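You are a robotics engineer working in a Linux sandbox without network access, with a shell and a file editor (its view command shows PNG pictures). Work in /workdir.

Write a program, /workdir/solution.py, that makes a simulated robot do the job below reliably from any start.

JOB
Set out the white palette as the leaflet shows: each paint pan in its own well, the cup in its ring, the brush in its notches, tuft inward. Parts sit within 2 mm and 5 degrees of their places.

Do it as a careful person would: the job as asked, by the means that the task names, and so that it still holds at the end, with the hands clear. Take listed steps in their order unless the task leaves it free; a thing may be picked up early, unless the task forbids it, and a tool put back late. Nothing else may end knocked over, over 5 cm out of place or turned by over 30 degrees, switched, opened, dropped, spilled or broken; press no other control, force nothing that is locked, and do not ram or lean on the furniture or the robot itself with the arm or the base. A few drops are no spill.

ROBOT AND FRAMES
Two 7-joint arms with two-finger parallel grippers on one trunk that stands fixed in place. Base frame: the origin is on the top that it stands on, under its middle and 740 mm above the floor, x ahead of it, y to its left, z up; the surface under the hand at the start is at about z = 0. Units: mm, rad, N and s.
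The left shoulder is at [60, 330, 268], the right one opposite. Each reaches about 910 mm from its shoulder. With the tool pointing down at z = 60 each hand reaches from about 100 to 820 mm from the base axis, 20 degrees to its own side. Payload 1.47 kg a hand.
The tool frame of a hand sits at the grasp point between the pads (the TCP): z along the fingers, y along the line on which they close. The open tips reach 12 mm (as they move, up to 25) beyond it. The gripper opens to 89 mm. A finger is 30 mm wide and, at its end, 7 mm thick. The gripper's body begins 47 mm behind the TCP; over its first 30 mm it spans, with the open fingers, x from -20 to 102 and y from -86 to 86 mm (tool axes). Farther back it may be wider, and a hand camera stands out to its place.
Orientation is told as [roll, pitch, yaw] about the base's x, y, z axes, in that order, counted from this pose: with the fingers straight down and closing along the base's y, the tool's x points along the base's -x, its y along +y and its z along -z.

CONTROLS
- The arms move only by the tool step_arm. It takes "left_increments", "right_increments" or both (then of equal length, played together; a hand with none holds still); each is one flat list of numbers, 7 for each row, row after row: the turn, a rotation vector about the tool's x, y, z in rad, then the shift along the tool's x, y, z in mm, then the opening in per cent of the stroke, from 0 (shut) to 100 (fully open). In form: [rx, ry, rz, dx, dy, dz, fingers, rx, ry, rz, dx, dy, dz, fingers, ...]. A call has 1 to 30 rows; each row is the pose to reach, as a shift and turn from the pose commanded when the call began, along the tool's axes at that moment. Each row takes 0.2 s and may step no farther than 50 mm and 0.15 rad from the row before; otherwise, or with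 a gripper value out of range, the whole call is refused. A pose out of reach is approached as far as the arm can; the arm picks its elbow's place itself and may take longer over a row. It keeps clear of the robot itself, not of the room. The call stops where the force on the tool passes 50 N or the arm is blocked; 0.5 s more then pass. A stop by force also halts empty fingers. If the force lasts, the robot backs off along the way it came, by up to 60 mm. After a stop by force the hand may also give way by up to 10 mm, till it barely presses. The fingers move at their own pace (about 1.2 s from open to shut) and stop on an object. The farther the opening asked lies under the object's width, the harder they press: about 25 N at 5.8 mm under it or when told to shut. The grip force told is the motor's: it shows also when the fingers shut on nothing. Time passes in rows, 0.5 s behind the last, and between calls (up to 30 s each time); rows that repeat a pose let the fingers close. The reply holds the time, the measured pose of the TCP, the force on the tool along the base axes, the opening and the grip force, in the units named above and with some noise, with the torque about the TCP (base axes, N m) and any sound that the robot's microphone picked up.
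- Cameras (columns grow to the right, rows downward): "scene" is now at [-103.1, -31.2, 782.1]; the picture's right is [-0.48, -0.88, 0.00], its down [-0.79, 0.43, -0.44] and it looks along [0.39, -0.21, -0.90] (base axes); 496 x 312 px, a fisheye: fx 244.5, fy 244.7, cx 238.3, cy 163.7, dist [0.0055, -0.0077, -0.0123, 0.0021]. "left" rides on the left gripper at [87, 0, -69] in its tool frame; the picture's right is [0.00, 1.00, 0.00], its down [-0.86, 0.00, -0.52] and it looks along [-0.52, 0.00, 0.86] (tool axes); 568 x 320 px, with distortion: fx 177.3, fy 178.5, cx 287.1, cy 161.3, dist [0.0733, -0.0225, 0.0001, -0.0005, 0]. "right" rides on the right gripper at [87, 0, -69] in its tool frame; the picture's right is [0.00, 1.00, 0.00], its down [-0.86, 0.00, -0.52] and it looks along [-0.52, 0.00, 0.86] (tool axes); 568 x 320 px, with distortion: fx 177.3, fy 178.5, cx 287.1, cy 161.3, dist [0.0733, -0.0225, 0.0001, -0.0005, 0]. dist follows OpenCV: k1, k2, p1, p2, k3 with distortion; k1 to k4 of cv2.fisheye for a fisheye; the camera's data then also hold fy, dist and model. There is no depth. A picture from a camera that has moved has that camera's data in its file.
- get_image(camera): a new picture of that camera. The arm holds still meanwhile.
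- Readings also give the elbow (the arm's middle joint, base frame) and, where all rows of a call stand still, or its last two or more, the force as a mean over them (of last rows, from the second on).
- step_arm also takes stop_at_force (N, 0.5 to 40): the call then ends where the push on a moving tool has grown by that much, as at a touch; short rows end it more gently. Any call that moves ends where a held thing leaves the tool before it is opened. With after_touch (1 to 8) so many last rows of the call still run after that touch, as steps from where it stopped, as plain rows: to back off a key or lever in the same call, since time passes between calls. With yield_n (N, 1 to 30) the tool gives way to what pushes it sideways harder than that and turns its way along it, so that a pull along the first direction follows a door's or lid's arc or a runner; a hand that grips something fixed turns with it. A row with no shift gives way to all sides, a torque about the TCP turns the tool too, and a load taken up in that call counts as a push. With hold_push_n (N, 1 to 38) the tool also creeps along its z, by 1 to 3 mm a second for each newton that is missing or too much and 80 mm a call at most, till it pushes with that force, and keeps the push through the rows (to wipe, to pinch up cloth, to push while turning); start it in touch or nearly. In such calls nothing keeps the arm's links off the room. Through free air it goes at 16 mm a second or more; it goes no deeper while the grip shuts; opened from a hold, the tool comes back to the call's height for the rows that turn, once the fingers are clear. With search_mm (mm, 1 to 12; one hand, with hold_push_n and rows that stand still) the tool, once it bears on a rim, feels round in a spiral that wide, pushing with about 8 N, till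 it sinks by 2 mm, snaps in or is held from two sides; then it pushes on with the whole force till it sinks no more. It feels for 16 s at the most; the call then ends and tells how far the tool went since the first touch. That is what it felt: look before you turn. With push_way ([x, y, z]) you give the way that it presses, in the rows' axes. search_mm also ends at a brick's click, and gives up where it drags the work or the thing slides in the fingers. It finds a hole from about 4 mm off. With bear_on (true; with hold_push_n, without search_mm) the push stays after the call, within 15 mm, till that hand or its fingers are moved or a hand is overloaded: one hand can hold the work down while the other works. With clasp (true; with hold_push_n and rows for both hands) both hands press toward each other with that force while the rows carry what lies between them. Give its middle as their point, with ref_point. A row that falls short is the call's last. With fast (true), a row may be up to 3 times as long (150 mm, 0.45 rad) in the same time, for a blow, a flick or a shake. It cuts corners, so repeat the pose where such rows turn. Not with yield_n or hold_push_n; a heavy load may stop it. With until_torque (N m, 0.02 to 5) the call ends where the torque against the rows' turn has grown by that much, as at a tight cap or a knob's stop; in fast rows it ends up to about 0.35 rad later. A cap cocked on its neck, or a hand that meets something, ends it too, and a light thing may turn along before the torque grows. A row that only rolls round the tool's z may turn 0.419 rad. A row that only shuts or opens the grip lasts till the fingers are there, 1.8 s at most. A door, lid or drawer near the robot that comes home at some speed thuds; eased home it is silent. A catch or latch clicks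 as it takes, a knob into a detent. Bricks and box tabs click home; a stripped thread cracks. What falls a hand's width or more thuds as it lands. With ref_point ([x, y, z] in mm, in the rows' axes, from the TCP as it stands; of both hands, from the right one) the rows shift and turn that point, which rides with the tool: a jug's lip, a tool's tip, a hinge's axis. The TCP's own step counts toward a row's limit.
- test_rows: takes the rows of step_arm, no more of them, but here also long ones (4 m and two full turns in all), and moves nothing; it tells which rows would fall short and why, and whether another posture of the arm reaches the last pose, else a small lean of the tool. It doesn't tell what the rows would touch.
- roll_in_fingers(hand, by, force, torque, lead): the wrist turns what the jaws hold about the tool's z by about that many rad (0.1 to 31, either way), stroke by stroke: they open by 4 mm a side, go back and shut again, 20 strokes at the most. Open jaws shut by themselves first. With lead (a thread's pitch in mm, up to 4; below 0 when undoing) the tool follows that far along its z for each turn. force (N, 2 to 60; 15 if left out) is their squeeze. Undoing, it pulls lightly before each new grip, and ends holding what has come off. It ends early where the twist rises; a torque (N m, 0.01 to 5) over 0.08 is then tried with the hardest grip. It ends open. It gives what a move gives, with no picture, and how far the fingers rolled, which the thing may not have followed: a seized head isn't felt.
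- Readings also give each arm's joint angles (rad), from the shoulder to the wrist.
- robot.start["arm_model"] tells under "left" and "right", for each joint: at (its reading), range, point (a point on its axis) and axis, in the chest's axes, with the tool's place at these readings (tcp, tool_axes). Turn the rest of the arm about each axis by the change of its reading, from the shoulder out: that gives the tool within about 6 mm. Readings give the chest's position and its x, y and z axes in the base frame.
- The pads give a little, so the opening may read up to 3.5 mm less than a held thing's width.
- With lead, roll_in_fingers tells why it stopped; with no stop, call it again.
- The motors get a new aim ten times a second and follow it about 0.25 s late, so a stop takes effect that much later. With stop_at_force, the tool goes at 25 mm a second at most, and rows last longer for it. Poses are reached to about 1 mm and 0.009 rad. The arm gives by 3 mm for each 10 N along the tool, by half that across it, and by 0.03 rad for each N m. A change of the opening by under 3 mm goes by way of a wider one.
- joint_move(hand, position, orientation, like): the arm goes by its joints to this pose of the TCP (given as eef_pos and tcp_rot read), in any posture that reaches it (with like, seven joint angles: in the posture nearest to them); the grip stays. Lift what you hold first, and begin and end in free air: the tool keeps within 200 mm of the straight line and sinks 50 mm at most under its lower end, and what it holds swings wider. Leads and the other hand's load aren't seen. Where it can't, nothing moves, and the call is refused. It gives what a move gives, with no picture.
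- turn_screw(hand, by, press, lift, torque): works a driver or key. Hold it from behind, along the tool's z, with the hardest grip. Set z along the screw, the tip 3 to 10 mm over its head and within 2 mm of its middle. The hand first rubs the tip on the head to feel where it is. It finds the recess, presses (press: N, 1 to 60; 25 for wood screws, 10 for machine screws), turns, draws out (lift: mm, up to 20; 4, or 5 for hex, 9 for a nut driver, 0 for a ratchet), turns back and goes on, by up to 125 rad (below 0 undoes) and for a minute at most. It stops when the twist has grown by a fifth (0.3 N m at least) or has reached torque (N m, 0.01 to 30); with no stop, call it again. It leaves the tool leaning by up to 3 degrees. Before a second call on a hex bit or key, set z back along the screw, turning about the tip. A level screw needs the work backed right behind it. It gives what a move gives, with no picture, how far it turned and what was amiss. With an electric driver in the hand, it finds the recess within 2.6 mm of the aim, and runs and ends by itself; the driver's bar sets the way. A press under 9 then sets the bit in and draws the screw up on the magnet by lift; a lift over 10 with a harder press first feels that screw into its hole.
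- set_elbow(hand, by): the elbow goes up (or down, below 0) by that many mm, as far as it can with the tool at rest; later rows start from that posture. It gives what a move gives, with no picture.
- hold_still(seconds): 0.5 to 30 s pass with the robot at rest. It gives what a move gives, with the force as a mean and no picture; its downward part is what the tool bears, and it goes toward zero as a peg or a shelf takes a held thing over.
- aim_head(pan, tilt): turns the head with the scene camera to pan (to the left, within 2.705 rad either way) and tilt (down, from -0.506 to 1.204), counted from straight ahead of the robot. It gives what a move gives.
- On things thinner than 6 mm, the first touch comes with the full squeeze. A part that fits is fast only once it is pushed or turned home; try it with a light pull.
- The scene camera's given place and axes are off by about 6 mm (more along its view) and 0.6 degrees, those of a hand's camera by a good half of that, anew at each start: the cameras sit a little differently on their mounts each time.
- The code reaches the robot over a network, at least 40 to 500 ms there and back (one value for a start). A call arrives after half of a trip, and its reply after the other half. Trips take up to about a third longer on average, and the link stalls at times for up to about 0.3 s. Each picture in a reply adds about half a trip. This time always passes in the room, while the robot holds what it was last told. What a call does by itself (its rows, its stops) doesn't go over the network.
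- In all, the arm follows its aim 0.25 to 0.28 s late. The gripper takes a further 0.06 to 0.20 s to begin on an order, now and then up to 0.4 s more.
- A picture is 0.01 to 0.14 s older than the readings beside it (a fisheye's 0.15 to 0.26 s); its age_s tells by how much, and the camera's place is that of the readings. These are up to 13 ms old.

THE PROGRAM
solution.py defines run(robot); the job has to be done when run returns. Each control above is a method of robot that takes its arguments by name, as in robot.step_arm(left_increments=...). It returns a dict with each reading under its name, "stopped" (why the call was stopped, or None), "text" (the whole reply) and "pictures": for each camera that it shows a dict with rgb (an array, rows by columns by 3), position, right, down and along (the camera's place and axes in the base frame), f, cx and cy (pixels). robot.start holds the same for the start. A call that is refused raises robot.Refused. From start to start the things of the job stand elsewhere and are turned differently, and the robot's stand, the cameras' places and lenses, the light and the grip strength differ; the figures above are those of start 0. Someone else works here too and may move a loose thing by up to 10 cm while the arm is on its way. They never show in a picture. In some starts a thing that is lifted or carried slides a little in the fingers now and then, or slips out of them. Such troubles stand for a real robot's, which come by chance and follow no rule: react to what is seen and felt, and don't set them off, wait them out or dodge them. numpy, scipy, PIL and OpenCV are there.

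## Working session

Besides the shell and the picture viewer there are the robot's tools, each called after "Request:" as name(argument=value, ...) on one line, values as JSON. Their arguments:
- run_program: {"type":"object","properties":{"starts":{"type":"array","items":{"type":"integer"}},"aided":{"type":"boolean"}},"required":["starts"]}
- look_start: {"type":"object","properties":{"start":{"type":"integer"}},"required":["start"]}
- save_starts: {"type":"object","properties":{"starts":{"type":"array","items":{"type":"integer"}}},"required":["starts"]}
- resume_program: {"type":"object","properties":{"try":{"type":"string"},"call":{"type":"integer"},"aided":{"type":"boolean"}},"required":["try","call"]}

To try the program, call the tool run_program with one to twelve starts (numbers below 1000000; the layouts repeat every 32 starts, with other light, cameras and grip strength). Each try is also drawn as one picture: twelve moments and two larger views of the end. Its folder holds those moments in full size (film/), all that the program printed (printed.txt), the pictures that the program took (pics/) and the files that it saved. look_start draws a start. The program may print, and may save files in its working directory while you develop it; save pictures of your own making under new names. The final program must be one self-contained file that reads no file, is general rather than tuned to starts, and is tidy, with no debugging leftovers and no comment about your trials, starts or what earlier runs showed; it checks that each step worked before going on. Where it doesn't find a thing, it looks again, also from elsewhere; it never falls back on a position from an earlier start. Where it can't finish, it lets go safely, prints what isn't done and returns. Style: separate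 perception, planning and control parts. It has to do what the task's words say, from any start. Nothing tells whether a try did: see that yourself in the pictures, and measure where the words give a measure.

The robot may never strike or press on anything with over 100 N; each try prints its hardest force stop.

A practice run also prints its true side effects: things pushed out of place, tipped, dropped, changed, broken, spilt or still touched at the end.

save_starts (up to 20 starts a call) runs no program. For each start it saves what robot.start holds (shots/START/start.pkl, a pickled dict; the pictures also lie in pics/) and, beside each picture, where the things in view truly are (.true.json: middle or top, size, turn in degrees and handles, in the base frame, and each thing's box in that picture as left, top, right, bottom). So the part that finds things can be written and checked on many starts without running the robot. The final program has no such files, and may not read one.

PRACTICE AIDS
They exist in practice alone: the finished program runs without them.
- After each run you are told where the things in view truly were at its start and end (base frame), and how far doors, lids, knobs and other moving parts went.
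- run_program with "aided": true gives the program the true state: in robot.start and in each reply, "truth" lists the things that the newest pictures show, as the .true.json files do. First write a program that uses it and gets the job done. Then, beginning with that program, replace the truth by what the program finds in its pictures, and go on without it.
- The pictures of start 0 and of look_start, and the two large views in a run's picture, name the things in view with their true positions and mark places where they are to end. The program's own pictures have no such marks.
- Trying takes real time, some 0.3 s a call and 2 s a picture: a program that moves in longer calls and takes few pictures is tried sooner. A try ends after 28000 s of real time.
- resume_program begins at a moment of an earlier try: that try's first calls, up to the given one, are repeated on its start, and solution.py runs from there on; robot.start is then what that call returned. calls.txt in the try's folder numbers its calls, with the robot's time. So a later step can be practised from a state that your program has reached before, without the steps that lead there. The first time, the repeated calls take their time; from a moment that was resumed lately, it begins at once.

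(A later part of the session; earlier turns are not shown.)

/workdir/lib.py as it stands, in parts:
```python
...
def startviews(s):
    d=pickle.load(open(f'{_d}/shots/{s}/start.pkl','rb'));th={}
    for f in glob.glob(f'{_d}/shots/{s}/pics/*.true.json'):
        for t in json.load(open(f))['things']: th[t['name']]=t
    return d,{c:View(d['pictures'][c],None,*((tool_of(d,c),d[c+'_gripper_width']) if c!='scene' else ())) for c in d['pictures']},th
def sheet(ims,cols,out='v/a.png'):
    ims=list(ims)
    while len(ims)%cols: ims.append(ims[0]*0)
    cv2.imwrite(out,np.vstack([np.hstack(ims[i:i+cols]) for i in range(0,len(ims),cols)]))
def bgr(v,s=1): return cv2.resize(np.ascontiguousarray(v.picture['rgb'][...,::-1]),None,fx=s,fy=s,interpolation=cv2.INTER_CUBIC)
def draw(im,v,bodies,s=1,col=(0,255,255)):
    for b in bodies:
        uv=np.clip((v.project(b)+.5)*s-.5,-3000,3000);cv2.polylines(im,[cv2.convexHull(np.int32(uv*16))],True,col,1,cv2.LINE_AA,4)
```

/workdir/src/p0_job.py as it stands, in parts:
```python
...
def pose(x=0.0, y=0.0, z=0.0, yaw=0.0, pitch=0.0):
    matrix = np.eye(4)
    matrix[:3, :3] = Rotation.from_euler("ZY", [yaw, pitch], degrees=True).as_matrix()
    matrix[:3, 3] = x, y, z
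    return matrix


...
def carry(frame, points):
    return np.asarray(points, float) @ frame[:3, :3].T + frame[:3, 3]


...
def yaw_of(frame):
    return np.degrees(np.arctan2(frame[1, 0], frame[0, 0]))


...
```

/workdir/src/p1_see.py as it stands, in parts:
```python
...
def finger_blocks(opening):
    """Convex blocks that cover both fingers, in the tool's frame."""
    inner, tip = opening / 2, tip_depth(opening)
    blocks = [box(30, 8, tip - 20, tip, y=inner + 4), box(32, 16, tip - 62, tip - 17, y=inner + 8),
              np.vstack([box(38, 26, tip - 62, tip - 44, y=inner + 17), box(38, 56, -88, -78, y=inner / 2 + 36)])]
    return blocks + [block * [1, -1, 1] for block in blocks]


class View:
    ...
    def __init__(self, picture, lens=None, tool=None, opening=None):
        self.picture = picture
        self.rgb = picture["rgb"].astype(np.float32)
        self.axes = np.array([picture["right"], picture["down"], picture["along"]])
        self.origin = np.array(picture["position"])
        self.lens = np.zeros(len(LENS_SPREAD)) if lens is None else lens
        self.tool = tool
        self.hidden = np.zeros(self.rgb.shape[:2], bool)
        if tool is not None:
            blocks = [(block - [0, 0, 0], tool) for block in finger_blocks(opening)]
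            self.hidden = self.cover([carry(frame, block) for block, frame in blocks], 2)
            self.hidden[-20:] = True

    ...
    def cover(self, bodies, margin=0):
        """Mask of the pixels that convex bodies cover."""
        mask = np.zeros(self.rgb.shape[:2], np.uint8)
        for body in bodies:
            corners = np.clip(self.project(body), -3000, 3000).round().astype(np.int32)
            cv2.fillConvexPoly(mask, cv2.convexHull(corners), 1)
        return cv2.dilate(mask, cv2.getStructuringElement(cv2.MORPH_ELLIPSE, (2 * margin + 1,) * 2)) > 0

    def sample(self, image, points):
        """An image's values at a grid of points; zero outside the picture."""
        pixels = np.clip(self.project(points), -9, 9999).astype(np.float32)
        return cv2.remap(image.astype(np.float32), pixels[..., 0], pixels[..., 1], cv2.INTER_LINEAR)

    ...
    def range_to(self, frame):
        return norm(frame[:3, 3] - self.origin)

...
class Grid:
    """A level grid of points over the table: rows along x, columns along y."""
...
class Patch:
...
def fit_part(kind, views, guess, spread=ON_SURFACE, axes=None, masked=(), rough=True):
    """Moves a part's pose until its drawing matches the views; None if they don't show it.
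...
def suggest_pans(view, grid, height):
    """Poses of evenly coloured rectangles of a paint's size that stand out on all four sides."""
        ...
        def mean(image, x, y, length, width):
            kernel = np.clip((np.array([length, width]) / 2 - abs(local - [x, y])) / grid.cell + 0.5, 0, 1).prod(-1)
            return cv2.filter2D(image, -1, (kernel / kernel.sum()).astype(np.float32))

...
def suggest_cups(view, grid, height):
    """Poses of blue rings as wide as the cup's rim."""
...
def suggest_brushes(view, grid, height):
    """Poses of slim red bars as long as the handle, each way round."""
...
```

View /workdir/v/a.png

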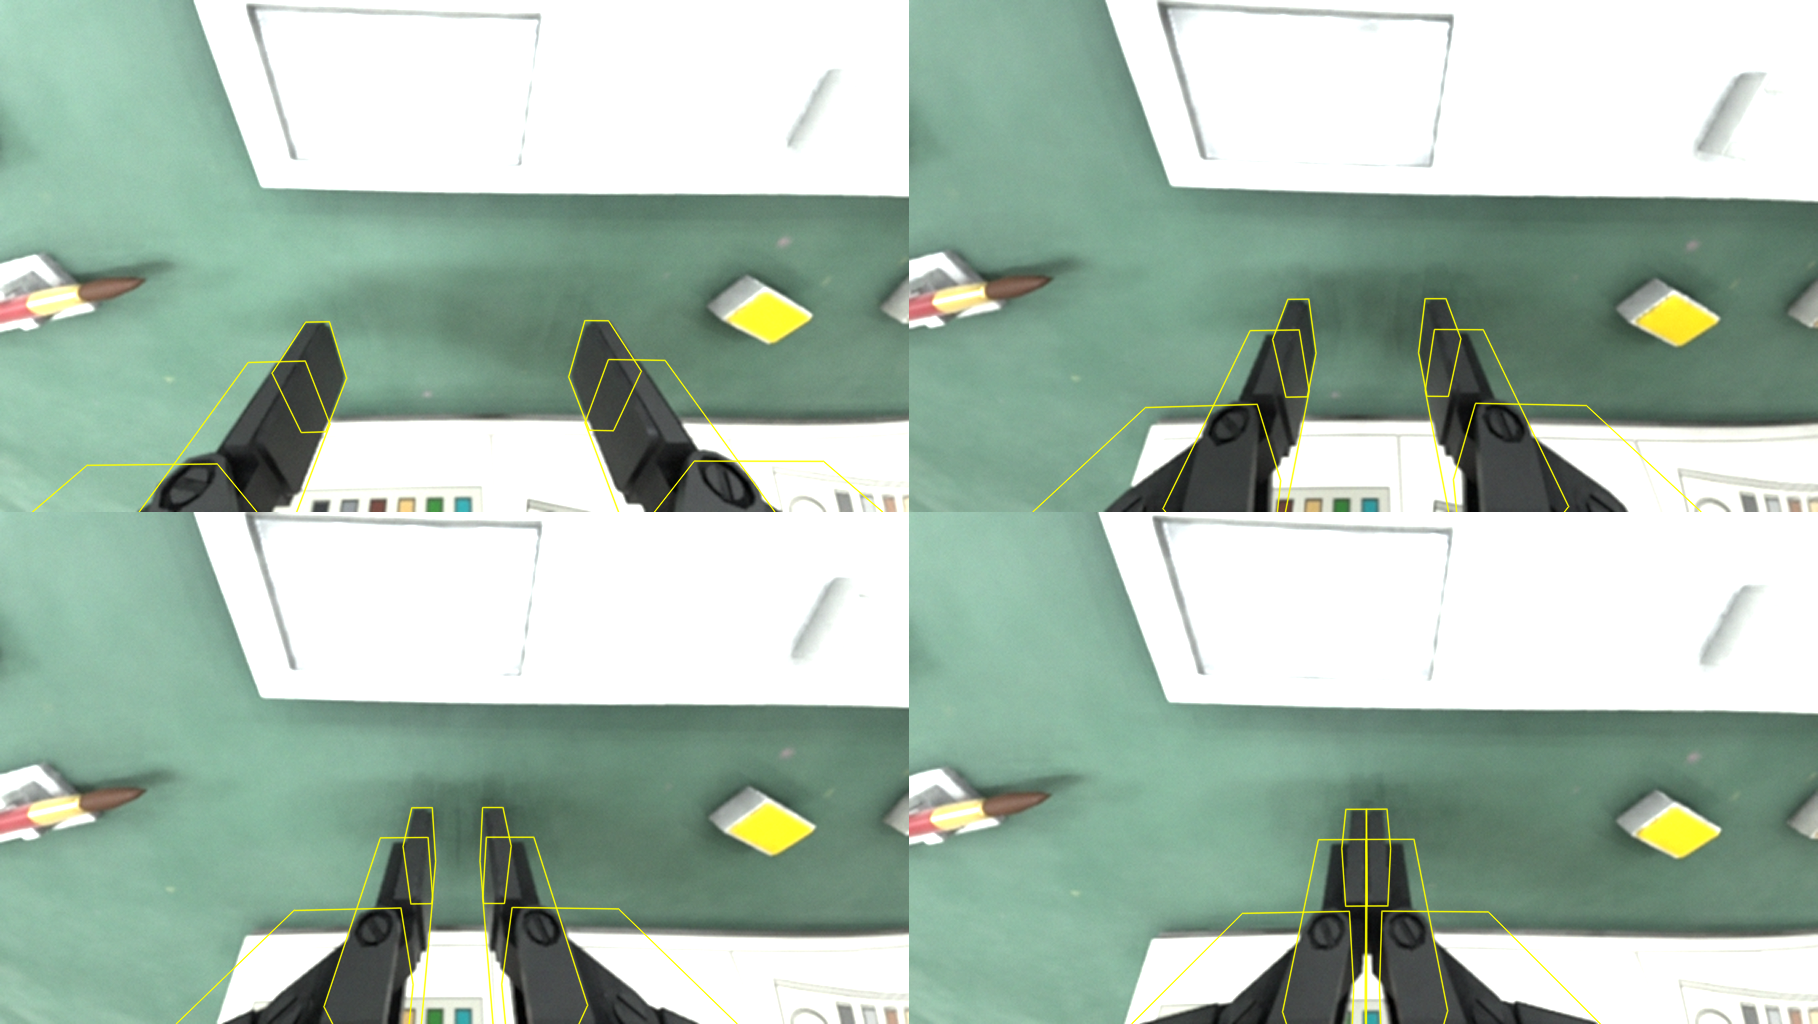

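```bash
cd /workdir; python - <<'E'
import re
s=open('src/p1_see.py').read()
s=s.replace("""box(32, 16, tip - 62, tip - 17, y=inner + 8),
              np.vstack([box(38, 26, tip - 62, tip - 44, y=inner + 17), box(38, 56, -88, -78, y=inner / 2 + 36)])]""","""box(32, 13, tip - 62, tip - 18, y=inner + 6.5),
              np.vstack([box(38, 16, tip - 62, tip - 44, y=inner + 11), box(38, 56, -88, -78, y=inner / 2 + 34)])]""")
s=s.replace("""            blocks = [(block - [0, 0, 0], tool) for block in finger_blocks(opening)]
            self.hidden = self.cover([carry(frame, block) for block, frame in blocks], 2)
""","""            self.hidden = self.cover([carry(tool, block) for block in finger_blocks(opening)], 2)
""")
open('src/p1_see.py','w').write(s)
E
cat > t_det.py <<'E'
from lib import *
ims=[];rows=[]
for s in map(int,sys.argv[1:]):
    d,V,th=startviews(s)
    for h in HANDS:
        v=V[h];o=v.origin;g=Grid(np.maximum(o[:2]-420,[-60,-900]),np.minimum(o[:2]+420,[650,1200]),2.)
        t0=time.time();P=suggest_pans(v,g,0);C=suggest_cups(v,g,0);B=suggest_brushes(v,g,15);t1=time.time()
        im=bgr(v,1.5);n=0
        for kind,S in((PAN,P),(CUP,C),(BRUSH,B)):
            for p in S:
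                a=np.linspace(0,6.28,24)[None,:-1];ring=np.stack([p[0,3]+30*np.cos(a),p[1,3]+30*np.sin(a),0*a],-1)
                sur=v.sample(v.table,ring).mean()
                if kind is not BRUSH and sur<.4: continue
                f=fit_part(kind,[v],p);n+=1
                if f is None: continue
                near=min([t for t in th.values()],key=lambda t:norm(np.array(t['centre'][:2])-f.pose[:2,3]));e=f.pose[:2,3]-near['centre'][:2]
                ok=norm(e)<14 and {PAN:'pan',CUP:'cup',BRUSH:'colour brush'}[kind] in near['name']
                dy=(yaw_of(f.pose)-near['yaw']-(90 if kind is BRUSH else 0)+(180 if kind is BRUSH else 90))%(360 if kind is BRUSH else 180)-(180 if kind is BRUSH else 90)
                print(s,h,{PAN:'pan',CUP:'cup',BRUSH:'brush'}[kind],near['name'] if ok else 'FALSE',f.pose[:2,3].round(),e.round(1) if ok else '',round(dy,1),'sc %.2f'%f.score,'rng %d'%v.range_to(p),f.colours.round().astype(int).tolist(),'sur %.2f'%sur)
                draw(im,v,[carry(f.pose,l) for l in kind.layers[::2]],1.5,(0,255,255) if ok else (0,0,255))
        print('  t',round(t1-t0,2),round(time.time()-t1,2),len(P),n);ims.append(im)
sheet(ims[:8],2)
E
python t_det.py 1 5 8 13
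```

```text
1 left pan purple paint pan [ 300. -120.] [11.4  6.9] -0.1 sc 0.93 rng 457 [[95, 103, 101], [225, 242, 232], [127, 88, 190]] sur 0.57
1 left pan FALSE [ 378. -253.]  0.6 sc 0.85 rng 552 [[84, 89, 83], [233, 209, 205], [61, 178, 194]] sur 0.97
1 left pan black paint pan [ 442. -180.] [6.2 8. ] -1.0 sc 0.71 rng 501 [[103, 110, 107], [203, 217, 215], [59, 61, 62]] sur 1.00
1 left pan grey paint pan [371. 243.] [ 8.5 -7.3] -0.2 sc 0.96 rng 372 [[56, 62, 60], [187, 199, 198], [127, 134, 143]] sur 1.00
1 left pan FALSE [443. 241.]  -56.5 sc 0.75 rng 382 [[191, 192, 188], [160, 162, 156], [188, 189, 184]] sur 0.53
1 left pan FALSE [330. 384.]  13.5 sc 0.70 rng 427 [[103, 122, 145], [157, 166, 176], [70, 71, 68]] sur 0.76
1 left pan FALSE [ 326. -129.]  33.4 sc 0.72 rng 456 [[95, 121, 110], [98, 123, 112], [99, 129, 117]] sur 0.52
1 left pan FALSE [334. 355.]  9.3 sc 0.85 rng 414 [[70, 87, 78], [54, 78, 82], [42, 63, 68]] sur 0.77
1 left pan FALSE [372. -38.]  88.9 sc 0.97 rng 409 [[269, 277, 280], [260, 270, 274], [264, 271, 274]] sur 0.52
1 left cup FALSE [332. 370.]  -86.0 sc 0.76 rng 420 [[42, 63, 66], [99, 142, 184], [96, 102, 106]] sur 0.70
1 left cup FALSE [ 353. -210.]  45.0 sc 0.32 rng 515 [[124, 123, 119], [113, 134, 124], [105, 127, 118]] sur 0.83
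1 left brush watercolour brush [ 357. -144.] [9.7 5.4] -0.5 sc 0.78 rng 456 [[73, 59, 52], [138, 72, 75], [157, 140, 92]] sur 0.71
1 left brush FALSE [ 357. -183.]  179.9 sc 0.77 rng 483 [[95, 124, 111], [140, 73, 75], [109, 123, 114]] sur 0.71
  t 2.59 1.86 49 13
1 right pan teal paint pan [ 370. -263.] [-1.3  2.9] -0.5 sc 0.97 rng 334 [[56, 132, 147], [214, 195, 193], [72, 163, 179]] sur 1.00
1 right pan FALSE [ 477. -378.]  -47.4 sc 0.83 rng 375 [[152, 119, 86], [156, 137, 108], [182, 145, 106]] sur 0.73
1 right pan FALSE [ 306. -486.]  -45.6 sc 0.89 rng 400 [[70, 53, 33], [178, 149, 116], [209, 173, 135]] sur 0.61
1 right pan FALSE [ 309. -376.]  -45.0 sc 0.96 rng 352 [[115, 87, 60], [233, 194, 150], [218, 179, 137]] sur 0.67
1 right pan FALSE [ 307. -431.]  -45.7 sc 0.91 rng 372 [[79, 64, 44], [199, 169, 136], [207, 169, 128]] sur 0.62
1 right pan FALSE [ 425. -431.]  -43.8 sc 0.82 rng 381 [[86, 68, 45], [191, 161, 125], [202, 164, 122]] sur 0.64
1 right pan FALSE [ 361. -431.]  -44.7 sc 0.91 rng 372 [[78, 61, 41], [209, 177, 140], [209, 170, 128]] sur 0.65
1 right pan FALSE [ 379. -431.]  -44.8 sc 0.88 rng 374 [[75, 59, 39], [207, 176, 139], [207, 168, 126]] sur 0.68
1 right pan FALSE [ 333. -431.]  -45.3 sc 0.92 rng 372 [[80, 64, 44], [207, 176, 140], [212, 173, 131]] sur 0.68
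1 right pan purple paint pan [ 290. -126.] [0.8 1.3] -1.0 sc 0.96 rng 364 [[108, 110, 114], [206, 210, 211], [113, 75, 168]] sur 0.57
1 right pan FALSE [ 390. -377.]  -45.4 sc 0.90 rng 354 [[121, 89, 57], [232, 199, 162], [200, 161, 118]] sur 0.68
1 right pan FALSE [ 427. -377.]  -45.3 sc 0.87 rng 361 [[65, 40, 17], [246, 215, 177], [187, 149, 108]] sur 0.65
1 right pan FALSE [ 373. -486.]  -44.1 sc 0.89 rng 400 [[85, 66, 44], [183, 151, 114], [206, 168, 126]] sur 0.63
1 right pan FALSE [ 383. -486.]  -43.8 sc 0.87 rng 401 [[89, 70, 48], [179, 148, 112], [205, 167, 124]] sur 0.63
1 right pan FALSE [ 441. -486.]  -42.9 sc 0.80 rng 411 [[94, 71, 47], [197, 169, 131], [196, 158, 115]] sur 0.63
1 right pan FALSE [ 349. -377.]  -45.6 sc 0.94 rng 350 [[95, 69, 42], [240, 204, 161], [213, 174, 131]] sur 0.67
1 right pan FALSE [ 414. -486.]  -43.3 sc 0.83 rng 405 [[92, 71, 48], [192, 162, 124], [200, 162, 120]] sur 0.62
1 right pan FALSE [ 653. -635.]  69.7 sc 0.87 rng 571 [[59, 70, 62], [54, 69, 60], [57, 72, 63]] sur 0.48
1 right pan FALSE [ 649. -564.]  -84.8 sc 0.44 rng 540 [[181, 172, 168], [-12, 16, 6], [75, 90, 81]] sur 0.57
1 right pan FALSE [ 470. -486.]  -43.4 sc 0.77 rng 420 [[97, 74, 49], [201, 177, 143], [179, 144, 105]] sur 0.82
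1 right pan black paint pan [ 435. -186.] [-1.5  1.7] -0.1 sc 0.85 rng 354 [[122, 124, 125], [188, 194, 193], [57, 57, 60]] sur 1.00
1 right pan FALSE [ 470. -432.]  -43.9 sc 0.70 rng 394 [[99, 77, 52], [166, 142, 112], [176, 142, 105]] sur 0.83
1 right pan FALSE [ 316. -639.]  -45.9 sc 0.93 rng 504 [[78, 101, 92], [63, 61, 44], [91, 79, 59]] sur 0.51
1 right pan FALSE [ 368. -639.]  -45.1 sc 0.94 rng 502 [[79, 100, 91], [62, 58, 40], [85, 75, 57]] sur 0.57
1 right pan FALSE [ 348. -639.]  -45.2 sc 0.95 rng 502 [[78, 100, 92], [62, 59, 42], [86, 76, 57]] sur 0.52
1 right pan FALSE [ 461. -564.]  43.1 sc 0.79 rng 461 [[195, 191, 190], [204, 202, 202], [205, 201, 200]] sur 0.49
1 right pan FALSE [ 515. -138.]  59.1 sc 0.93 rng 395 [[215, 209, 211], [192, 190, 188], [214, 210, 211]] sur 0.52
1 right pan FALSE [363. -29.]  89.4 sc 0.98 rng 407 [[246, 246, 251], [230, 231, 235], [237, 237, 242]] sur 0.57
1 right pan FALSE [ 349. -218.]  77.4 sc 0.74 rng 338 [[88, 93, 86], [88, 115, 110], [99, 85, 83]] sur 0.83
1 right cup FALSE [ 391. -284.]  45.0 sc 0.85 rng 335 [[87, 97, 92], [82, 106, 98], [86, 108, 100]] sur 0.87
1 right brush watercolour brush [ 347. -147.] [0.1 2.3] -0.1 sc 0.85 rng 339 [[77, 62, 53], [127, 67, 74], [169, 149, 114]] sur 0.66
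1 right brush FALSE [ 347. -190.]  179.6 sc 0.86 rng 327 [[101, 124, 117], [127, 67, 73], [90, 111, 104]] sur 0.76
  t 2.07 5.02 82 32
5 left pan yellow paint pan [368. 370.] [-2.3 -1.1] 0.4 sc 0.98 rng 458 [[86, 88, 82], [176, 175, 179], [197, 175, 46]] sur 0.97
5 left pan pink paint pan [355. 494.] [-2.5 -0.8] 0.8 sc 0.98 rng 533 [[88, 91, 89], [163, 156, 156], [197, 104, 144]] sur 0.87
5 left pan purple paint pan [ 299. -293.] [-1.2 -1.5] 1.4 sc 0.85 rng 565 [[97, 104, 100], [231, 248, 237], [114, 75, 173]] sur 0.95
5 left pan teal paint pan [ 408. -137.] [-1.6 -2.2] -0.1 sc 0.93 rng 476 [[109, 118, 117], [178, 189, 191], [58, 164, 179]] sur 1.00
5 left pan beige paint pan [329. 268.] [-2.  -1.5] -0.7 sc 0.99 rng 407 [[122, 119, 109], [147, 145, 134], [184, 158, 118]] sur 1.00
5 left pan brown paint pan [346. 155.] [-2.1 -2.2] 0.2 sc 0.85 rng 384 [[124, 107, 103], [158, 173, 173], [105, 75, 67]] sur 1.00
5 left pan black paint pan [ 400. -260.] [-1.2 -2.7] 1.2 sc 0.73 rng 550 [[103, 107, 105], [162, 174, 170], [50, 51, 52]] sur 1.00
5 left pan grey paint pan [330.  41.] [-2.  -1.8] 0.2 sc 0.96 rng 389 [[94, 97, 98], [217, 228, 229], [147, 153, 165]] sur 1.00
5 left pan FALSE [ 322. -124.]  -1.4 sc 0.54 rng 448 [[183, 210, 210], [0, -54, -62], [188, 194, 197]] sur 0.59
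5 left pan FALSE [ 328. -101.]  2.9 sc 0.55 rng 439 [[186, 225, 223], [12, -61, -64], [209, 216, 219]] sur 0.56
5 left pan FALSE [334. -71.]  1.8 sc 0.59 rng 425 [[178, 220, 222], [-10, -86, -91], [210, 217, 221]] sur 0.65
5 left pan FALSE [ 332. -127.]  23.9 sc 0.29 rng 461 [[187, 172, 176], [195, 199, 201], [138, 94, 98]] sur 0.70
5 left pan FALSE [496. -61.]  -55.2 sc 0.78 rng 472 [[213, 213, 212], [203, 205, 202], [223, 223, 221]] sur 0.49
5 left pan FALSE [257. 202.]  72.2 sc 0.97 rng 386 [[260, 262, 266], [236, 242, 244], [236, 239, 242]] sur 0.48
5 left cup FALSE [397. -89.]  82.0 sc 0.72 rng 453 [[87, 113, 101], [94, 108, 98], [81, 104, 94]] sur 0.92
5 left brush watercolour brush [341. -86.] [-2.  -4.6] 0.3 sc 0.64 rng 422 [[58, 42, 33], [128, 57, 62], [195, 178, 125]] sur 0.61
5 left brush FALSE [ 332. -129.]  -179.7 sc 0.63 rng 442 [[95, 123, 111], [128, 57, 62], [94, 120, 108]] sur 0.70
  t 2.61 2.31 59 17
5 right pan purple paint pan [ 299. -288.] [-1.5  2.9] 0.1 sc 0.89 rng 387 [[108, 77, 146], [213, 221, 228], [116, 87, 165]] sur 1.00
5 right pan teal paint pan [ 407. -133.] [-3.3  1.7] 1.2 sc 0.92 rng 422 [[61, 73, 73], [209, 218, 221], [55, 151, 167]] sur 1.00
5 right pan FALSE [ 249. -432.]  -71.3 sc 0.91 rng 424 [[78, 62, 43], [170, 142, 110], [212, 172, 131]] sur 0.57
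5 right pan FALSE [ 475. -377.]  4.6 sc 0.77 rng 439 [[184, 150, 114], [160, 139, 109], [191, 154, 115]] sur 0.68
5 right pan FALSE [ 252. -377.]  -72.2 sc 0.90 rng 406 [[100, 73, 44], [255, 217, 178], [226, 185, 141]] sur 0.57
5 right pan FALSE [ 366. -431.]  -70.5 sc 0.83 rng 428 [[87, 70, 49], [179, 148, 112], [207, 168, 126]] sur 0.68
5 right pan FALSE [ 280. -377.]  -72.2 sc 0.94 rng 403 [[114, 85, 56], [250, 211, 169], [227, 187, 142]] sur 0.65
5 right pan FALSE [ 249. -486.]  -72.3 sc 0.91 rng 450 [[59, 43, 24], [198, 168, 134], [217, 178, 137]] sur 0.48
5 right pan FALSE [ 299. -377.]  -71.7 sc 0.93 rng 403 [[92, 67, 41], [244, 205, 162], [223, 183, 139]] sur 0.67
5 right pan FALSE [ 307. -486.]  -71.9 sc 0.83 rng 448 [[64, 47, 27], [175, 146, 114], [214, 177, 137]] sur 0.67
5 right pan FALSE [ 342. -486.]  -70.5 sc 0.85 rng 450 [[72, 54, 33], [170, 141, 107], [208, 170, 129]] sur 0.65
5 right pan FALSE [ 352. -431.]  -70.3 sc 0.84 rng 425 [[87, 71, 50], [180, 149, 113], [208, 169, 127]] sur 0.66
5 right pan FALSE [ 401. -431.]  -71.9 sc 0.74 rng 434 [[101, 79, 55], [169, 140, 107], [196, 158, 118]] sur 0.68
5 right pan FALSE [ 446. -431.]  11.0 sc 0.68 rng 447 [[101, 79, 54], [163, 134, 103], [192, 154, 116]] sur 0.64
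5 right pan FALSE [ 425. -431.]  12.0 sc 0.73 rng 441 [[98, 77, 52], [167, 137, 105], [194, 156, 116]] sur 0.67
5 right pan FALSE [ 439. -377.]  11.1 sc 0.80 rng 429 [[145, 111, 80], [199, 171, 140], [182, 142, 104]] sur 0.65
5 right pan FALSE [ 318. -376.]  -71.9 sc 0.92 rng 404 [[94, 69, 43], [236, 198, 158], [217, 178, 134]] sur 0.66
5 right pan FALSE [ 366. -377.]  -72.0 sc 0.85 rng 409 [[138, 104, 72], [218, 185, 149], [202, 162, 120]] sur 0.65
5 right pan FALSE [ 382. -377.]  -72.0 sc 0.84 rng 411 [[130, 94, 60], [218, 189, 156], [195, 154, 112]] sur 0.65
5 right pan FALSE [ 319. -431.]  -71.1 sc 0.87 rng 423 [[79, 60, 38], [204, 173, 137], [211, 171, 130]] sur 0.68
5 right pan FALSE [ 249. -661.]  -73.1 sc 0.94 rng 559 [[135, 104, 72], [281, 239, 190], [228, 190, 146]] sur 0.42
5 right pan FALSE [ 307. -431.]  -72.3 sc 0.84 rng 422 [[77, 59, 39], [187, 157, 124], [212, 173, 132]] sur 0.69
5 right pan FALSE [ 400. -486.]  -71.7 sc 0.73 rng 459 [[105, 81, 56], [169, 139, 105], [198, 159, 119]] sur 0.65
5 right pan FALSE [ 341. -377.]  -71.4 sc 0.88 rng 406 [[101, 73, 45], [233, 198, 160], [209, 169, 127]] sur 0.65
5 right pan FALSE [ 434. -486.]  11.8 sc 0.71 rng 466 [[101, 80, 54], [176, 144, 109], [196, 157, 116]] sur 0.62
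5 right pan FALSE [ 419. -486.]  -71.0 sc 0.72 rng 463 [[102, 79, 54], [169, 140, 105], [197, 158, 118]] sur 0.62
5 right pan grey paint pan [329.  44.] [-2.7  1.4] -0.9 sc 0.93 rng 495 [[92, 97, 96], [205, 209, 213], [127, 131, 143]] sur 1.00
5 right pan FALSE [ 449. -486.]  13.2 sc 0.64 rng 471 [[102, 79, 53], [166, 142, 112], [196, 157, 116]] sur 0.64
5 right pan FALSE [ 653. -629.]  -48.0 sc 0.79 rng 627 [[60, 70, 62], [48, 63, 55], [57, 71, 63]] sur 0.47
5 right pan brown paint pan [345. 159.] [-3.   2.1] 1.1 sc 0.77 rng 571 [[95, 97, 95], [172, 170, 171], [85, 52, 41]] sur 0.97
5 right pan black paint pan [ 399. -254.] [-2.4  2.9] 0.0 sc 0.85 rng 399 [[173, 176, 179], [148, 155, 155], [56, 56, 59]] sur 1.00
5 right pan FALSE [ 470. -431.]  11.2 sc 0.68 rng 459 [[104, 83, 57], [164, 139, 108], [183, 148, 112]] sur 0.81
5 right pan FALSE [ 470. -486.]  12.5 sc 0.67 rng 480 [[107, 83, 57], [180, 161, 131], [183, 147, 110]] sur 0.83
5 right pan FALSE [ 325. -117.]  0.5 sc 0.51 rng 414 [[250, 231, 245], [-50, -88, -98], [202, 192, 200]] sur 0.69
5 right pan FALSE [ 462. -560.]  -81.7 sc 0.69 rng 510 [[182, 180, 179], [191, 186, 186], [205, 201, 201]] sur 0.61
5 right pan FALSE [ 305. -638.]  -72.6 sc 0.92 rng 543 [[84, 107, 99], [75, 69, 49], [89, 82, 64]] sur 0.51
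5 right pan FALSE [490. -39.]  85.0 sc 0.86 rng 488 [[211, 209, 210], [186, 183, 183], [212, 209, 210]] sur 0.45
5 right pan FALSE [ 269. -638.]  -72.9 sc 0.93 rng 544 [[86, 111, 103], [85, 78, 58], [91, 84, 66]] sur 0.52
5 right pan FALSE [523. -56.]  0.8 sc 0.55 rng 485 [[82, 86, 81], [179, 176, 174], [148, 144, 141]] sur 0.48
5 right pan FALSE [ 366. -638.]  -71.0 sc 0.92 rng 548 [[80, 101, 92], [69, 62, 43], [83, 76, 59]] sur 0.53
5 right pan FALSE [ 350. -638.]  -71.2 sc 0.94 rng 546 [[80, 101, 92], [69, 62, 44], [83, 76, 59]] sur 0.51
5 right pan FALSE [330. -91.]  0.8 sc 0.48 rng 423 [[210, 196, 204], [-13, -58, -64], [205, 192, 200]] sur 0.61
5 right pan FALSE [ 462. -599.]  -78.7 sc 0.68 rng 542 [[184, 180, 179], [192, 186, 185], [190, 180, 176]] sur 0.43
5 right cup FALSE [ 404. -170.]  82.0 sc 0.69 rng 414 [[82, 101, 94], [75, 92, 86], [77, 95, 87]] sur 0.83
5 right brush FALSE [ 332. -121.]  -179.6 sc 0.69 rng 400 [[86, 108, 100], [121, 62, 68], [81, 100, 93]] sur 0.71
5 right brush watercolour brush [341. -83.] [-2.5 -1.6] 0.4 sc 0.66 rng 417 [[-96, -235, -244], [24, -169, -159], [136, 137, 113]] sur 0.66
  t 2.54 7.46 104 46
8 left pan yellow paint pan [ 45. 666.] [-2.5  1.9] 0.9 sc 0.96 rng 381 [[62, 53, 11], [181, 198, 232], [217, 199, 64]] sur 1.00
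8 left pan pink paint pan [118. 656.] [-4.8  2. ] 1.1 sc 0.98 rng 402 [[77, 77, 72], [204, 220, 228], [228, 132, 184]] sur 1.00
8 left pan beige paint pan [ 30. 769.] [-2.7 -0.9] -0.4 sc 0.96 rng 375 [[34, 22, -2], [182, 198, 211], [177, 153, 112]] sur 1.00
8 left pan teal paint pan [221. 364.] [-7.4  9.6] 0.4 sc 0.92 rng 575 [[121, 136, 137], [195, 222, 233], [66, 172, 192]] sur 0.93
8 left pan FALSE [367. 308.]  -3.8 sc 0.79 rng 677 [[97, 114, 109], [241, 236, 255], [167, 171, 176]] sur 0.61
8 left pan brown paint pan [196. 814.] [-4.3 -1.5] 0.0 sc 0.82 rng 434 [[132, 130, 132], [117, 127, 127], [95, 68, 58]] sur 1.00
8 left pan FALSE [344. 555.]  59.2 sc 0.91 rng 550 [[241, 245, 255], [297, 315, 335], [198, 201, 207]] sur 0.43
8 left pan green paint pan [179. 321.] [-1.6  7.1] 0.8 sc 0.71 rng 583 [[115, 131, 121], [70, 106, 79], [69, 127, 72]] sur 0.99
8 left pan FALSE [395. 337.]  -43.7 sc 0.54 rng 682 [[57, 66, 53], [36, 6, 23], [156, 158, 117]] sur 0.68
8 left pan FALSE [374. 643.]  -3.7 sc 0.93 rng 547 [[72, 82, 75], [158, 171, 175], [125, 131, 142]] sur 0.93
8 left pan FALSE [317. 781.]  -42.3 sc 0.86 rng 504 [[66, 83, 73], [51, 75, 82], [38, 58, 73]] sur 0.76
8 left pan FALSE [358. 786.]  -67.8 sc 0.72 rng 531 [[84, 116, 156], [94, 94, 102], [65, 71, 78]] sur 0.50
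8 left pan FALSE [419. 360.]  77.0 sc 0.61 rng 671 [[113, 139, 127], [9, -34, -28], [111, 158, 142]] sur 0.52
8 left pan FALSE [  77. 1070.]  87.7 sc 0.64 rng 511 [[68, 83, 75], [99, 103, 99], [103, 104, 102]] sur 0.51
8 left pan FALSE [  67. 1069.]  49.8 sc 0.57 rng 508 [[68, 84, 76], [84, 93, 87], [101, 103, 100]] sur 0.52
8 left pan FALSE [110. 536.]  68.0 sc 0.95 rng 434 [[301, 307, 323], [209, 221, 228], [232, 237, 247]] sur 0.53
8 left pan FALSE [  18. 1055.]  83.7 sc 0.93 rng 503 [[75, 97, 87], [71, 82, 75], [67, 85, 76]] sur 0.52
8 left pan FALSE [ 153. 1069.]  53.6 sc 0.39 rng 529 [[64, 78, 71], [91, 96, 94], [103, 107, 105]] sur 0.51
8 left pan FALSE [109. 351.]  -66.9 sc 0.77 rng 542 [[196, 201, 215], [123, 132, 132], [186, 191, 202]] sur 0.47
8 left pan FALSE [  51. 1054.]  69.7 sc 0.94 rng 505 [[74, 95, 86], [71, 81, 74], [66, 84, 75]] sur 0.52
8 left pan FALSE [  -8. 1055.]  81.7 sc 0.94 rng 502 [[76, 98, 88], [74, 83, 77], [66, 85, 75]] sur 0.52
8 left pan FALSE [ 17. 366.]  56.4 sc 0.88 rng 515 [[237, 246, 264], [265, 277, 296], [197, 203, 217]] sur 0.53
8 left pan FALSE [ 189. 1071.]  50.0 sc 0.03 rng 542 [[65, 78, 71], [100, 105, 103], [108, 111, 110]] sur 0.51
8 left pan FALSE [ 42. 393.]  19.0 sc 0.73 rng 506 [[52, 67, 59], [198, 197, 215], [228, 237, 254]] sur 0.48
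8 left pan FALSE [-12. 357.]  86.0 sc 0.91 rng 526 [[70, 89, 81], [87, 99, 96], [64, 80, 73]] sur 0.62
8 left cup small water cup [336. 780.] [-10.1  -1.9] -35.0 sc 0.80 rng 514 [[42, 65, 83], [122, 161, 199], [72, 78, 87]] sur 0.70
8 left cup FALSE [300. 801.]  -35.0 sc 0.28 rng 497 [[73, 93, 85], [54, 78, 89], [59, 78, 73]] sur 0.83
8 left cup FALSE [313. 741.]  -35.0 sc 0.42 rng 492 [[75, 97, 88], [64, 85, 81], [74, 94, 86]] sur 0.89
  t 1.9 3.86 33 28
8 right pan red paint pan [276. 212.] [3.3 1.6] -0.8 sc 0.97 rng 432 [[76, 71, 66], [207, 222, 227], [182, 62, 63]] sur 1.00
8 right pan purple paint pan [321. 265.] [2.1 0.9] 0.3 sc 0.92 rng 454 [[94, 96, 102], [210, 221, 228], [101, 68, 150]] sur 1.00
8 right pan orange paint pan [419. 472.] [ 2.4 -2.1] -0.6 sc 0.96 rng 593 [[86, 88, 85], [175, 182, 194], [211, 105, 47]] sur 0.97
8 right pan FALSE [ 460. -366.]  -1.5 sc 0.89 rng 601 [[231, 229, 230], [224, 228, 231], [217, 216, 216]] sur 0.42
8 right pan FALSE [255.  25.]  89.3 sc 0.92 rng 407 [[236, 187, 135], [188, 169, 144], [214, 179, 137]] sur 0.65
8 right pan FALSE [252. -29.]  89.3 sc 0.90 rng 415 [[117, 97, 70], [180, 157, 126], [205, 168, 126]] sur 0.54
8 right pan FALSE [473.  23.]  89.7 sc 0.81 rng 439 [[188, 147, 107], [153, 141, 117], [181, 145, 108]] sur 0.69
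8 right pan FALSE [251. -83.]  89.9 sc 0.90 rng 430 [[97, 81, 56], [182, 156, 123], [206, 171, 129]] sur 0.58
8 right pan FALSE [308. -29.]  89.7 sc 0.83 rng 413 [[86, 69, 45], [202, 178, 146], [208, 172, 131]] sur 0.68
8 right pan FALSE [346. -30.]  -89.6 sc 0.85 rng 415 [[99, 84, 60], [181, 156, 124], [206, 171, 130]] sur 0.67
8 right pan FALSE [314. -84.]  89.9 sc 0.86 rng 428 [[89, 75, 52], [181, 153, 117], [214, 180, 138]] sur 0.67
8 right pan FALSE [387. -30.]  89.1 sc 0.82 rng 422 [[139, 114, 82], [164, 144, 116], [199, 163, 122]] sur 0.65
8 right pan FALSE [273. -83.]  -89.7 sc 0.86 rng 428 [[98, 82, 57], [182, 152, 116], [211, 177, 135]] sur 0.67
8 right pan FALSE [ 661. -153.]  86.8 sc 0.90 rng 569 [[-32, -20, -29], [89, 62, 74], [30, 39, 35]] sur 0.43
8 right pan FALSE [350. -84.]  -88.4 sc 0.85 rng 430 [[104, 87, 62], [171, 144, 109], [206, 171, 129]] sur 0.65
8 right pan FALSE [423. -31.]  -89.6 sc 0.79 rng 430 [[152, 123, 90], [124, 110, 85], [186, 152, 113]] sur 0.65
8 right pan FALSE [341.  24.]  90.0 sc 0.90 rng 407 [[235, 186, 137], [175, 155, 129], [208, 172, 131]] sur 0.66
8 right pan FALSE [433.  24.]  90.0 sc 0.87 rng 427 [[195, 153, 115], [156, 140, 118], [176, 140, 102]] sur 0.63
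8 right pan FALSE [318.  25.]  89.4 sc 0.93 rng 405 [[232, 187, 142], [191, 166, 136], [215, 179, 138]] sur 0.69
8 right pan FALSE [375.  24.]  89.5 sc 0.89 rng 411 [[226, 177, 130], [166, 148, 124], [194, 157, 118]] sur 0.66
8 right pan FALSE [281.  25.]  88.5 sc 0.93 rng 405 [[174, 141, 105], [206, 179, 146], [217, 182, 140]] sur 0.65
8 right pan FALSE [ 251. -257.]  88.1 sc 0.97 rng 514 [[137, 108, 74], [226, 187, 147], [199, 167, 127]] sur 0.48
8 right pan FALSE [304.  25.]  88.7 sc 0.93 rng 404 [[315, 241, 180], [178, 157, 129], [218, 182, 141]] sur 0.68
8 right pan FALSE [396. -85.]  -88.8 sc 0.77 rng 437 [[119, 96, 67], [164, 138, 104], [196, 161, 119]] sur 0.66
8 right pan FALSE [273. -29.]  -89.5 sc 0.87 rng 413 [[92, 77, 53], [185, 159, 127], [206, 170, 128]] sur 0.69
8 right pan FALSE [ 303. -340.]  -0.4 sc 0.95 rng 568 [[220, 181, 136], [208, 170, 130], [209, 174, 131]] sur 0.65
8 right pan FALSE [427. -85.]  -88.6 sc 0.78 rng 445 [[126, 104, 75], [162, 134, 101], [185, 151, 112]] sur 0.65
8 right pan FALSE [ 303. -297.]  -0.2 sc 0.94 rng 539 [[217, 180, 135], [227, 191, 150], [206, 170, 126]] sur 0.56
8 right pan FALSE [ 283. -257.]  88.3 sc 0.94 rng 510 [[132, 102, 67], [238, 202, 162], [203, 168, 126]] sur 0.41
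8 right pan FALSE [ 269. -257.]  88.8 sc 0.96 rng 512 [[133, 104, 71], [242, 203, 161], [202, 168, 127]] sur 0.53
8 right pan FALSE [ 340. -257.]  89.9 sc 0.92 rng 512 [[130, 99, 64], [267, 233, 189], [200, 163, 119]] sur 0.51
8 right pan FALSE [390. 464.]  11.8 sc 0.92 rng 588 [[65, 78, 68], [42, 63, 56], [70, 89, 79]] sur 0.41
8 right pan FALSE [ 460. -313.]  -0.4 sc 0.82 rng 575 [[237, 235, 239], [210, 206, 201], [199, 197, 196]] sur 0.43
8 right pan FALSE [380. 269.]  -2.2 sc 0.49 rng 461 [[169, 177, 181], [17, -37, -43], [190, 188, 194]] sur 0.65
8 right pan FALSE [469. -85.]  89.1 sc 0.76 rng 461 [[138, 112, 80], [147, 132, 107], [173, 141, 105]] sur 0.81
8 right pan FALSE [489. 253.]  -57.8 sc 0.86 rng 487 [[207, 209, 212], [226, 228, 229], [218, 218, 218]] sur 0.52
8 right pan FALSE [469. -31.]  80.5 sc 0.68 rng 448 [[138, 113, 83], [174, 149, 120], [164, 135, 102]] sur 0.82
8 right pan FALSE [254. 217.]  0.4 sc 0.63 rng 433 [[81, 105, 97], [85, 103, 94], [86, 108, 99]] sur 0.54
8 right pan FALSE [ 486. -138.]  68.5 sc 0.63 rng 484 [[81, 87, 81], [134, 132, 126], [139, 137, 131]] sur 0.45
8 right pan FALSE [479. 397.]  9.7 sc 0.90 rng 560 [[210, 212, 213], [195, 193, 192], [214, 214, 214]] sur 0.41
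8 right pan FALSE [ 466. -113.]  87.7 sc 0.87 rng 466 [[56, 106, 92], [-76, -54, -52], [124, 138, 125]] sur 0.41
8 right pan FALSE [449. 471.]  13.1 sc 0.91 rng 597 [[56, 81, 70], [22, 42, 39], [79, 96, 86]] sur 0.42
8 right pan FALSE [393. 296.]  1.7 sc 0.58 rng 487 [[168, 119, 125], [259, 324, 332], [115, 64, 67]] sur 0.76
8 right pan FALSE [ 460. -195.]  -2.7 sc 0.71 rng 502 [[201, 201, 202], [220, 217, 215], [204, 198, 193]] sur 0.43
8 right pan FALSE [ 461. -157.]  -1.6 sc 0.82 rng 479 [[220, 220, 222], [197, 199, 198], [224, 223, 223]] sur 0.62
8 right pan FALSE [363. 442.]  -80.0 sc 0.95 rng 556 [[223, 226, 230], [202, 206, 209], [217, 220, 224]] sur 0.56
8 right pan FALSE [350. 405.]  -79.6 sc 0.96 rng 542 [[99, 145, 128], [104, 87, 91], [49, 69, 60]] sur 0.52
8 right brush FALSE [387. 308.]  -3.2 sc 0.71 rng 462 [[411, 603, 643], [454, 557, 591], [-64, -106, -147]] sur 0.65
8 right brush FALSE [372. 234.]  178.4 sc 0.74 rng 442 [[492, 591, 613], [506, 589, 620], [-101, -98, -124]] sur 0.76
  t 2.02 6.14 107 49
13 left pan pink paint pan [428. 292.] [-5.2 -1.1] 0.7 sc 0.97 rng 377 [[82, 83, 82], [192, 177, 182], [203, 109, 148]] sur 1.00
13 left pan orange paint pan [401. 231.] [-4.4 -0.3] -0.5 sc 0.95 rng 350 [[91, 87, 79], [214, 201, 196], [215, 108, 57]] sur 1.00
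13 left pan teal paint pan [ 462. -242.] [-8.3  8. ] 2.1 sc 0.85 rng 513 [[100, 106, 104], [231, 233, 233], [56, 164, 179]] sur 0.95
13 left pan FALSE [ 469. -164.]  79.2 sc 0.90 rng 468 [[284, 279, 280], [254, 251, 250], [273, 270, 270]] sur 0.43
13 left pan FALSE [423. 346.]  59.2 sc 0.34 rng 397 [[33, 61, 81], [67, 74, 67], [76, 101, 129]] sur 0.69
13 left pan black paint pan [ 306. -244.] [-6.8  4.9] -0.5 sc 0.66 rng 505 [[153, 154, 155], [59, 69, 69], [88, 92, 96]] sur 0.62
13 left pan FALSE [ 334. -261.]  39.7 sc 0.36 rng 519 [[102, 124, 116], [105, 129, 120], [105, 131, 121]] sur 0.51
13 left pan FALSE [429. 360.]  32.2 sc 0.59 rng 410 [[88, 125, 169], [130, 121, 117], [68, 71, 73]] sur 0.55
13 left pan FALSE [496. 216.]  69.1 sc 0.87 rng 370 [[227, 221, 218], [176, 173, 168], [192, 188, 183]] sur 0.45
13 left pan FALSE [ 364. -216.]  1.4 sc 0.55 rng 489 [[156, 168, 167], [0, -56, -60], [226, 228, 232]] sur 0.61
13 left pan FALSE [500. 220.]  32.5 sc 0.72 rng 374 [[196, 192, 189], [170, 166, 161], [196, 192, 187]] sur 0.53
13 left pan FALSE [355. 151.]  72.5 sc 0.96 rng 334 [[442, 431, 440], [289, 294, 302], [294, 296, 304]] sur 0.61
13 left pan FALSE [ 363. -263.]  89.0 sc 0.45 rng 521 [[203, 154, 161], [257, 309, 309], [131, 77, 82]] sur 0.70
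13 left cup small water cup [425. 347.] [-4.8 -2.3] -25.0 sc 0.70 rng 402 [[42, 66, 77], [124, 164, 215], [87, 89, 92]] sur 0.74
13 left cup FALSE [ 440. -186.]  87.0 sc 0.77 rng 478 [[92, 117, 106], [102, 115, 106], [87, 110, 100]] sur 0.65
13 left cup FALSE [457. 321.]  69.0 sc 0.75 rng 390 [[65, 82, 74], [60, 79, 70], [65, 84, 74]] sur 0.65
13 left brush FALSE [ 364. -258.]  -90.2 sc 0.54 rng 507 [[-31, -6, -11], [120, 16, 16], [140, 114, 118]] sur 0.68
13 left brush watercolour brush [ 372. -228.] [-6.5  3.5] -0.8 sc 0.53 rng 477 [[76, 58, 52], [147, 80, 86], [183, 157, 103]] sur 0.73
  t 1.99 2.01 54 18
13 right pan purple paint pan [ 301. -383.] [-0.  -2.7] -0.3 sc 0.89 rng 430 [[91, 92, 101], [251, 253, 266], [114, 76, 173]] sur 1.00
13 right pan FALSE [ 262. -544.]  24.7 sc 0.91 rng 511 [[79, 59, 37], [217, 184, 147], [235, 195, 153]] sur 0.57
13 right pan FALSE [ 272. -489.]  25.8 sc 0.83 rng 477 [[61, 43, 23], [204, 173, 140], [217, 175, 135]] sur 0.61
13 right pan teal paint pan [ 469. -255.] [-0.6 -4.6] -1.3 sc 0.93 rng 434 [[113, 134, 138], [168, 183, 188], [58, 143, 157]] sur 1.00
13 right pan FALSE [ 261. -433.]  25.4 sc 0.95 rng 453 [[88, 64, 39], [264, 220, 177], [223, 181, 138]] sur 0.54
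13 right pan FALSE [ 465. -435.]  25.3 sc 0.77 rng 475 [[127, 94, 62], [255, 219, 181], [206, 162, 118]] sur 0.62
13 right pan green paint pan [ 275. -202.] [ 1.3 -4.1] -0.6 sc 0.84 rng 407 [[23, 53, 23], [241, 246, 253], [83, 147, 88]] sur 1.00
13 right pan FALSE [ 287. -433.]  25.4 sc 0.93 rng 450 [[98, 73, 47], [257, 213, 170], [229, 186, 142]] sur 0.63
13 right pan FALSE [ 476. -435.]  25.5 sc 0.74 rng 481 [[124, 93, 62], [232, 202, 166], [208, 165, 121]] sur 0.75
13 right pan FALSE [ 306. -544.]  25.1 sc 0.82 rng 509 [[63, 47, 27], [201, 169, 135], [228, 188, 148]] sur 0.63
13 right pan FALSE [ 316. -489.]  25.7 sc 0.85 rng 477 [[72, 53, 32], [210, 176, 140], [223, 181, 139]] sur 0.64
13 right pan FALSE [ 337. -544.]  26.2 sc 0.84 rng 509 [[64, 48, 28], [201, 166, 129], [221, 182, 140]] sur 0.61
13 right pan FALSE [ 389. -489.]  26.6 sc 0.81 rng 483 [[88, 67, 43], [202, 169, 131], [219, 178, 134]] sur 0.64
13 right pan FALSE [ 368. -489.]  27.1 sc 0.82 rng 480 [[76, 57, 35], [214, 182, 144], [220, 177, 134]] sur 0.64
13 right pan FALSE [ 308. -434.]  26.0 sc 0.93 rng 450 [[101, 76, 50], [257, 212, 167], [230, 188, 143]] sur 0.59
13 right pan FALSE [ 345. -489.]  26.3 sc 0.86 rng 478 [[75, 56, 35], [200, 168, 131], [224, 182, 138]] sur 0.61
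13 right pan FALSE [ 393. -545.]  27.7 sc 0.79 rng 515 [[84, 66, 45], [182, 148, 112], [213, 172, 130]] sur 0.59
13 right pan FALSE [ 426. -490.]  27.5 sc 0.75 rng 490 [[94, 70, 45], [213, 179, 140], [216, 174, 131]] sur 0.61
13 right pan FALSE [ 388. -434.]  25.6 sc 0.83 rng 456 [[107, 77, 46], [275, 235, 194], [216, 171, 125]] sur 0.64
13 right pan FALSE [ 427. -545.]  27.7 sc 0.72 rng 521 [[79, 60, 37], [215, 181, 144], [211, 168, 125]] sur 0.60
13 right pan FALSE [ 447. -490.]  27.7 sc 0.70 rng 497 [[99, 73, 47], [199, 167, 130], [217, 175, 132]] sur 0.61
13 right pan FALSE [ 444. -545.]  26.8 sc 0.69 rng 525 [[82, 61, 38], [213, 181, 143], [210, 167, 125]] sur 0.58
13 right pan FALSE [ 428. -434.]  25.0 sc 0.77 rng 465 [[85, 59, 31], [272, 235, 198], [201, 158, 116]] sur 0.61
13 right pan FALSE [ 352. -434.]  26.2 sc 0.89 rng 452 [[108, 80, 51], [251, 210, 168], [222, 179, 134]] sur 0.65
13 right pan FALSE [ 655. -644.]  85.4 sc 0.89 rng 672 [[63, 77, 68], [71, 91, 80], [68, 85, 75]] sur 0.48
13 right pan FALSE [ 480. -181.]  -0.1 sc 0.88 rng 440 [[235, 230, 234], [234, 230, 230], [230, 225, 227]] sur 0.58
13 right pan FALSE [ 298. -413.]  26.5 sc 0.89 rng 438 [[79, 108, 94], [97, 77, 68], [73, 86, 77]] sur 0.46
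13 right pan FALSE [ 470. -490.]  27.7 sc 0.65 rng 506 [[105, 79, 52], [201, 173, 138], [200, 161, 122]] sur 0.83
13 right pan FALSE [ 470. -545.]  27.5 sc 0.68 rng 535 [[90, 68, 43], [216, 189, 155], [196, 157, 118]] sur 0.81
13 right pan FALSE [ 462. -624.]  -64.9 sc 0.73 rng 578 [[198, 194, 194], [221, 218, 220], [219, 213, 214]] sur 0.50
13 right pan black paint pan [ 313. -253.] [-0.  -3.7] -0.7 sc 0.83 rng 404 [[-12, -19, -14], [259, 269, 272], [75, 75, 81]] sur 1.00
13 right pan FALSE [ 360. -278.]  88.6 sc 0.50 rng 408 [[193, 279, 275], [-26, -114, -117], [186, 189, 196]] sur 0.68
13 right pan FALSE [ 466. -575.]  32.2 sc 0.76 rng 549 [[49, 87, 86], [73, 70, 56], [76, 98, 90]] sur 0.40
13 right pan FALSE [ 372. -217.]  -0.2 sc 0.47 rng 408 [[137, 240, 225], [-10, -115, -109], [194, 198, 205]] sur 0.60
13 right pan FALSE [ 266. -392.]  14.4 sc 0.33 rng 436 [[101, 126, 114], [86, 108, 101], [92, 115, 106]] sur 0.48
13 right pan FALSE [ 366. -251.]  -87.4 sc 0.38 rng 407 [[99, 189, 176], [45, -48, -44], [197, 196, 204]] sur 0.61
13 right pan FALSE [ 480. -607.]  -18.3 sc 0.71 rng 575 [[117, 114, 110], [160, 154, 149], [122, 115, 110]] sur 0.41
13 right pan FALSE [ 367. -304.]  -72.1 sc 0.23 rng 412 [[173, 75, 92], [44, 152, 133], [108, 74, 76]] sur 0.83
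13 right pan FALSE [ 379. -226.]  -0.2 sc 0.64 rng 410 [[581, 586, 609], [94, 129, 132], [136, 80, 87]] sur 0.74
13 right brush watercolour brush [ 378. -235.] [ 0.2 -4.5] -0.4 sc 0.64 rng 394 [[69, 57, 49], [118, 60, 66], [208, 190, 146]] sur 0.63
13 right brush FALSE [ 370. -278.]  -90.6 sc 0.58 rng 395 [[93, 119, 110], [118, 61, 66], [95, 117, 109]] sur 0.74
  t 1.9 4.6 102 41
```

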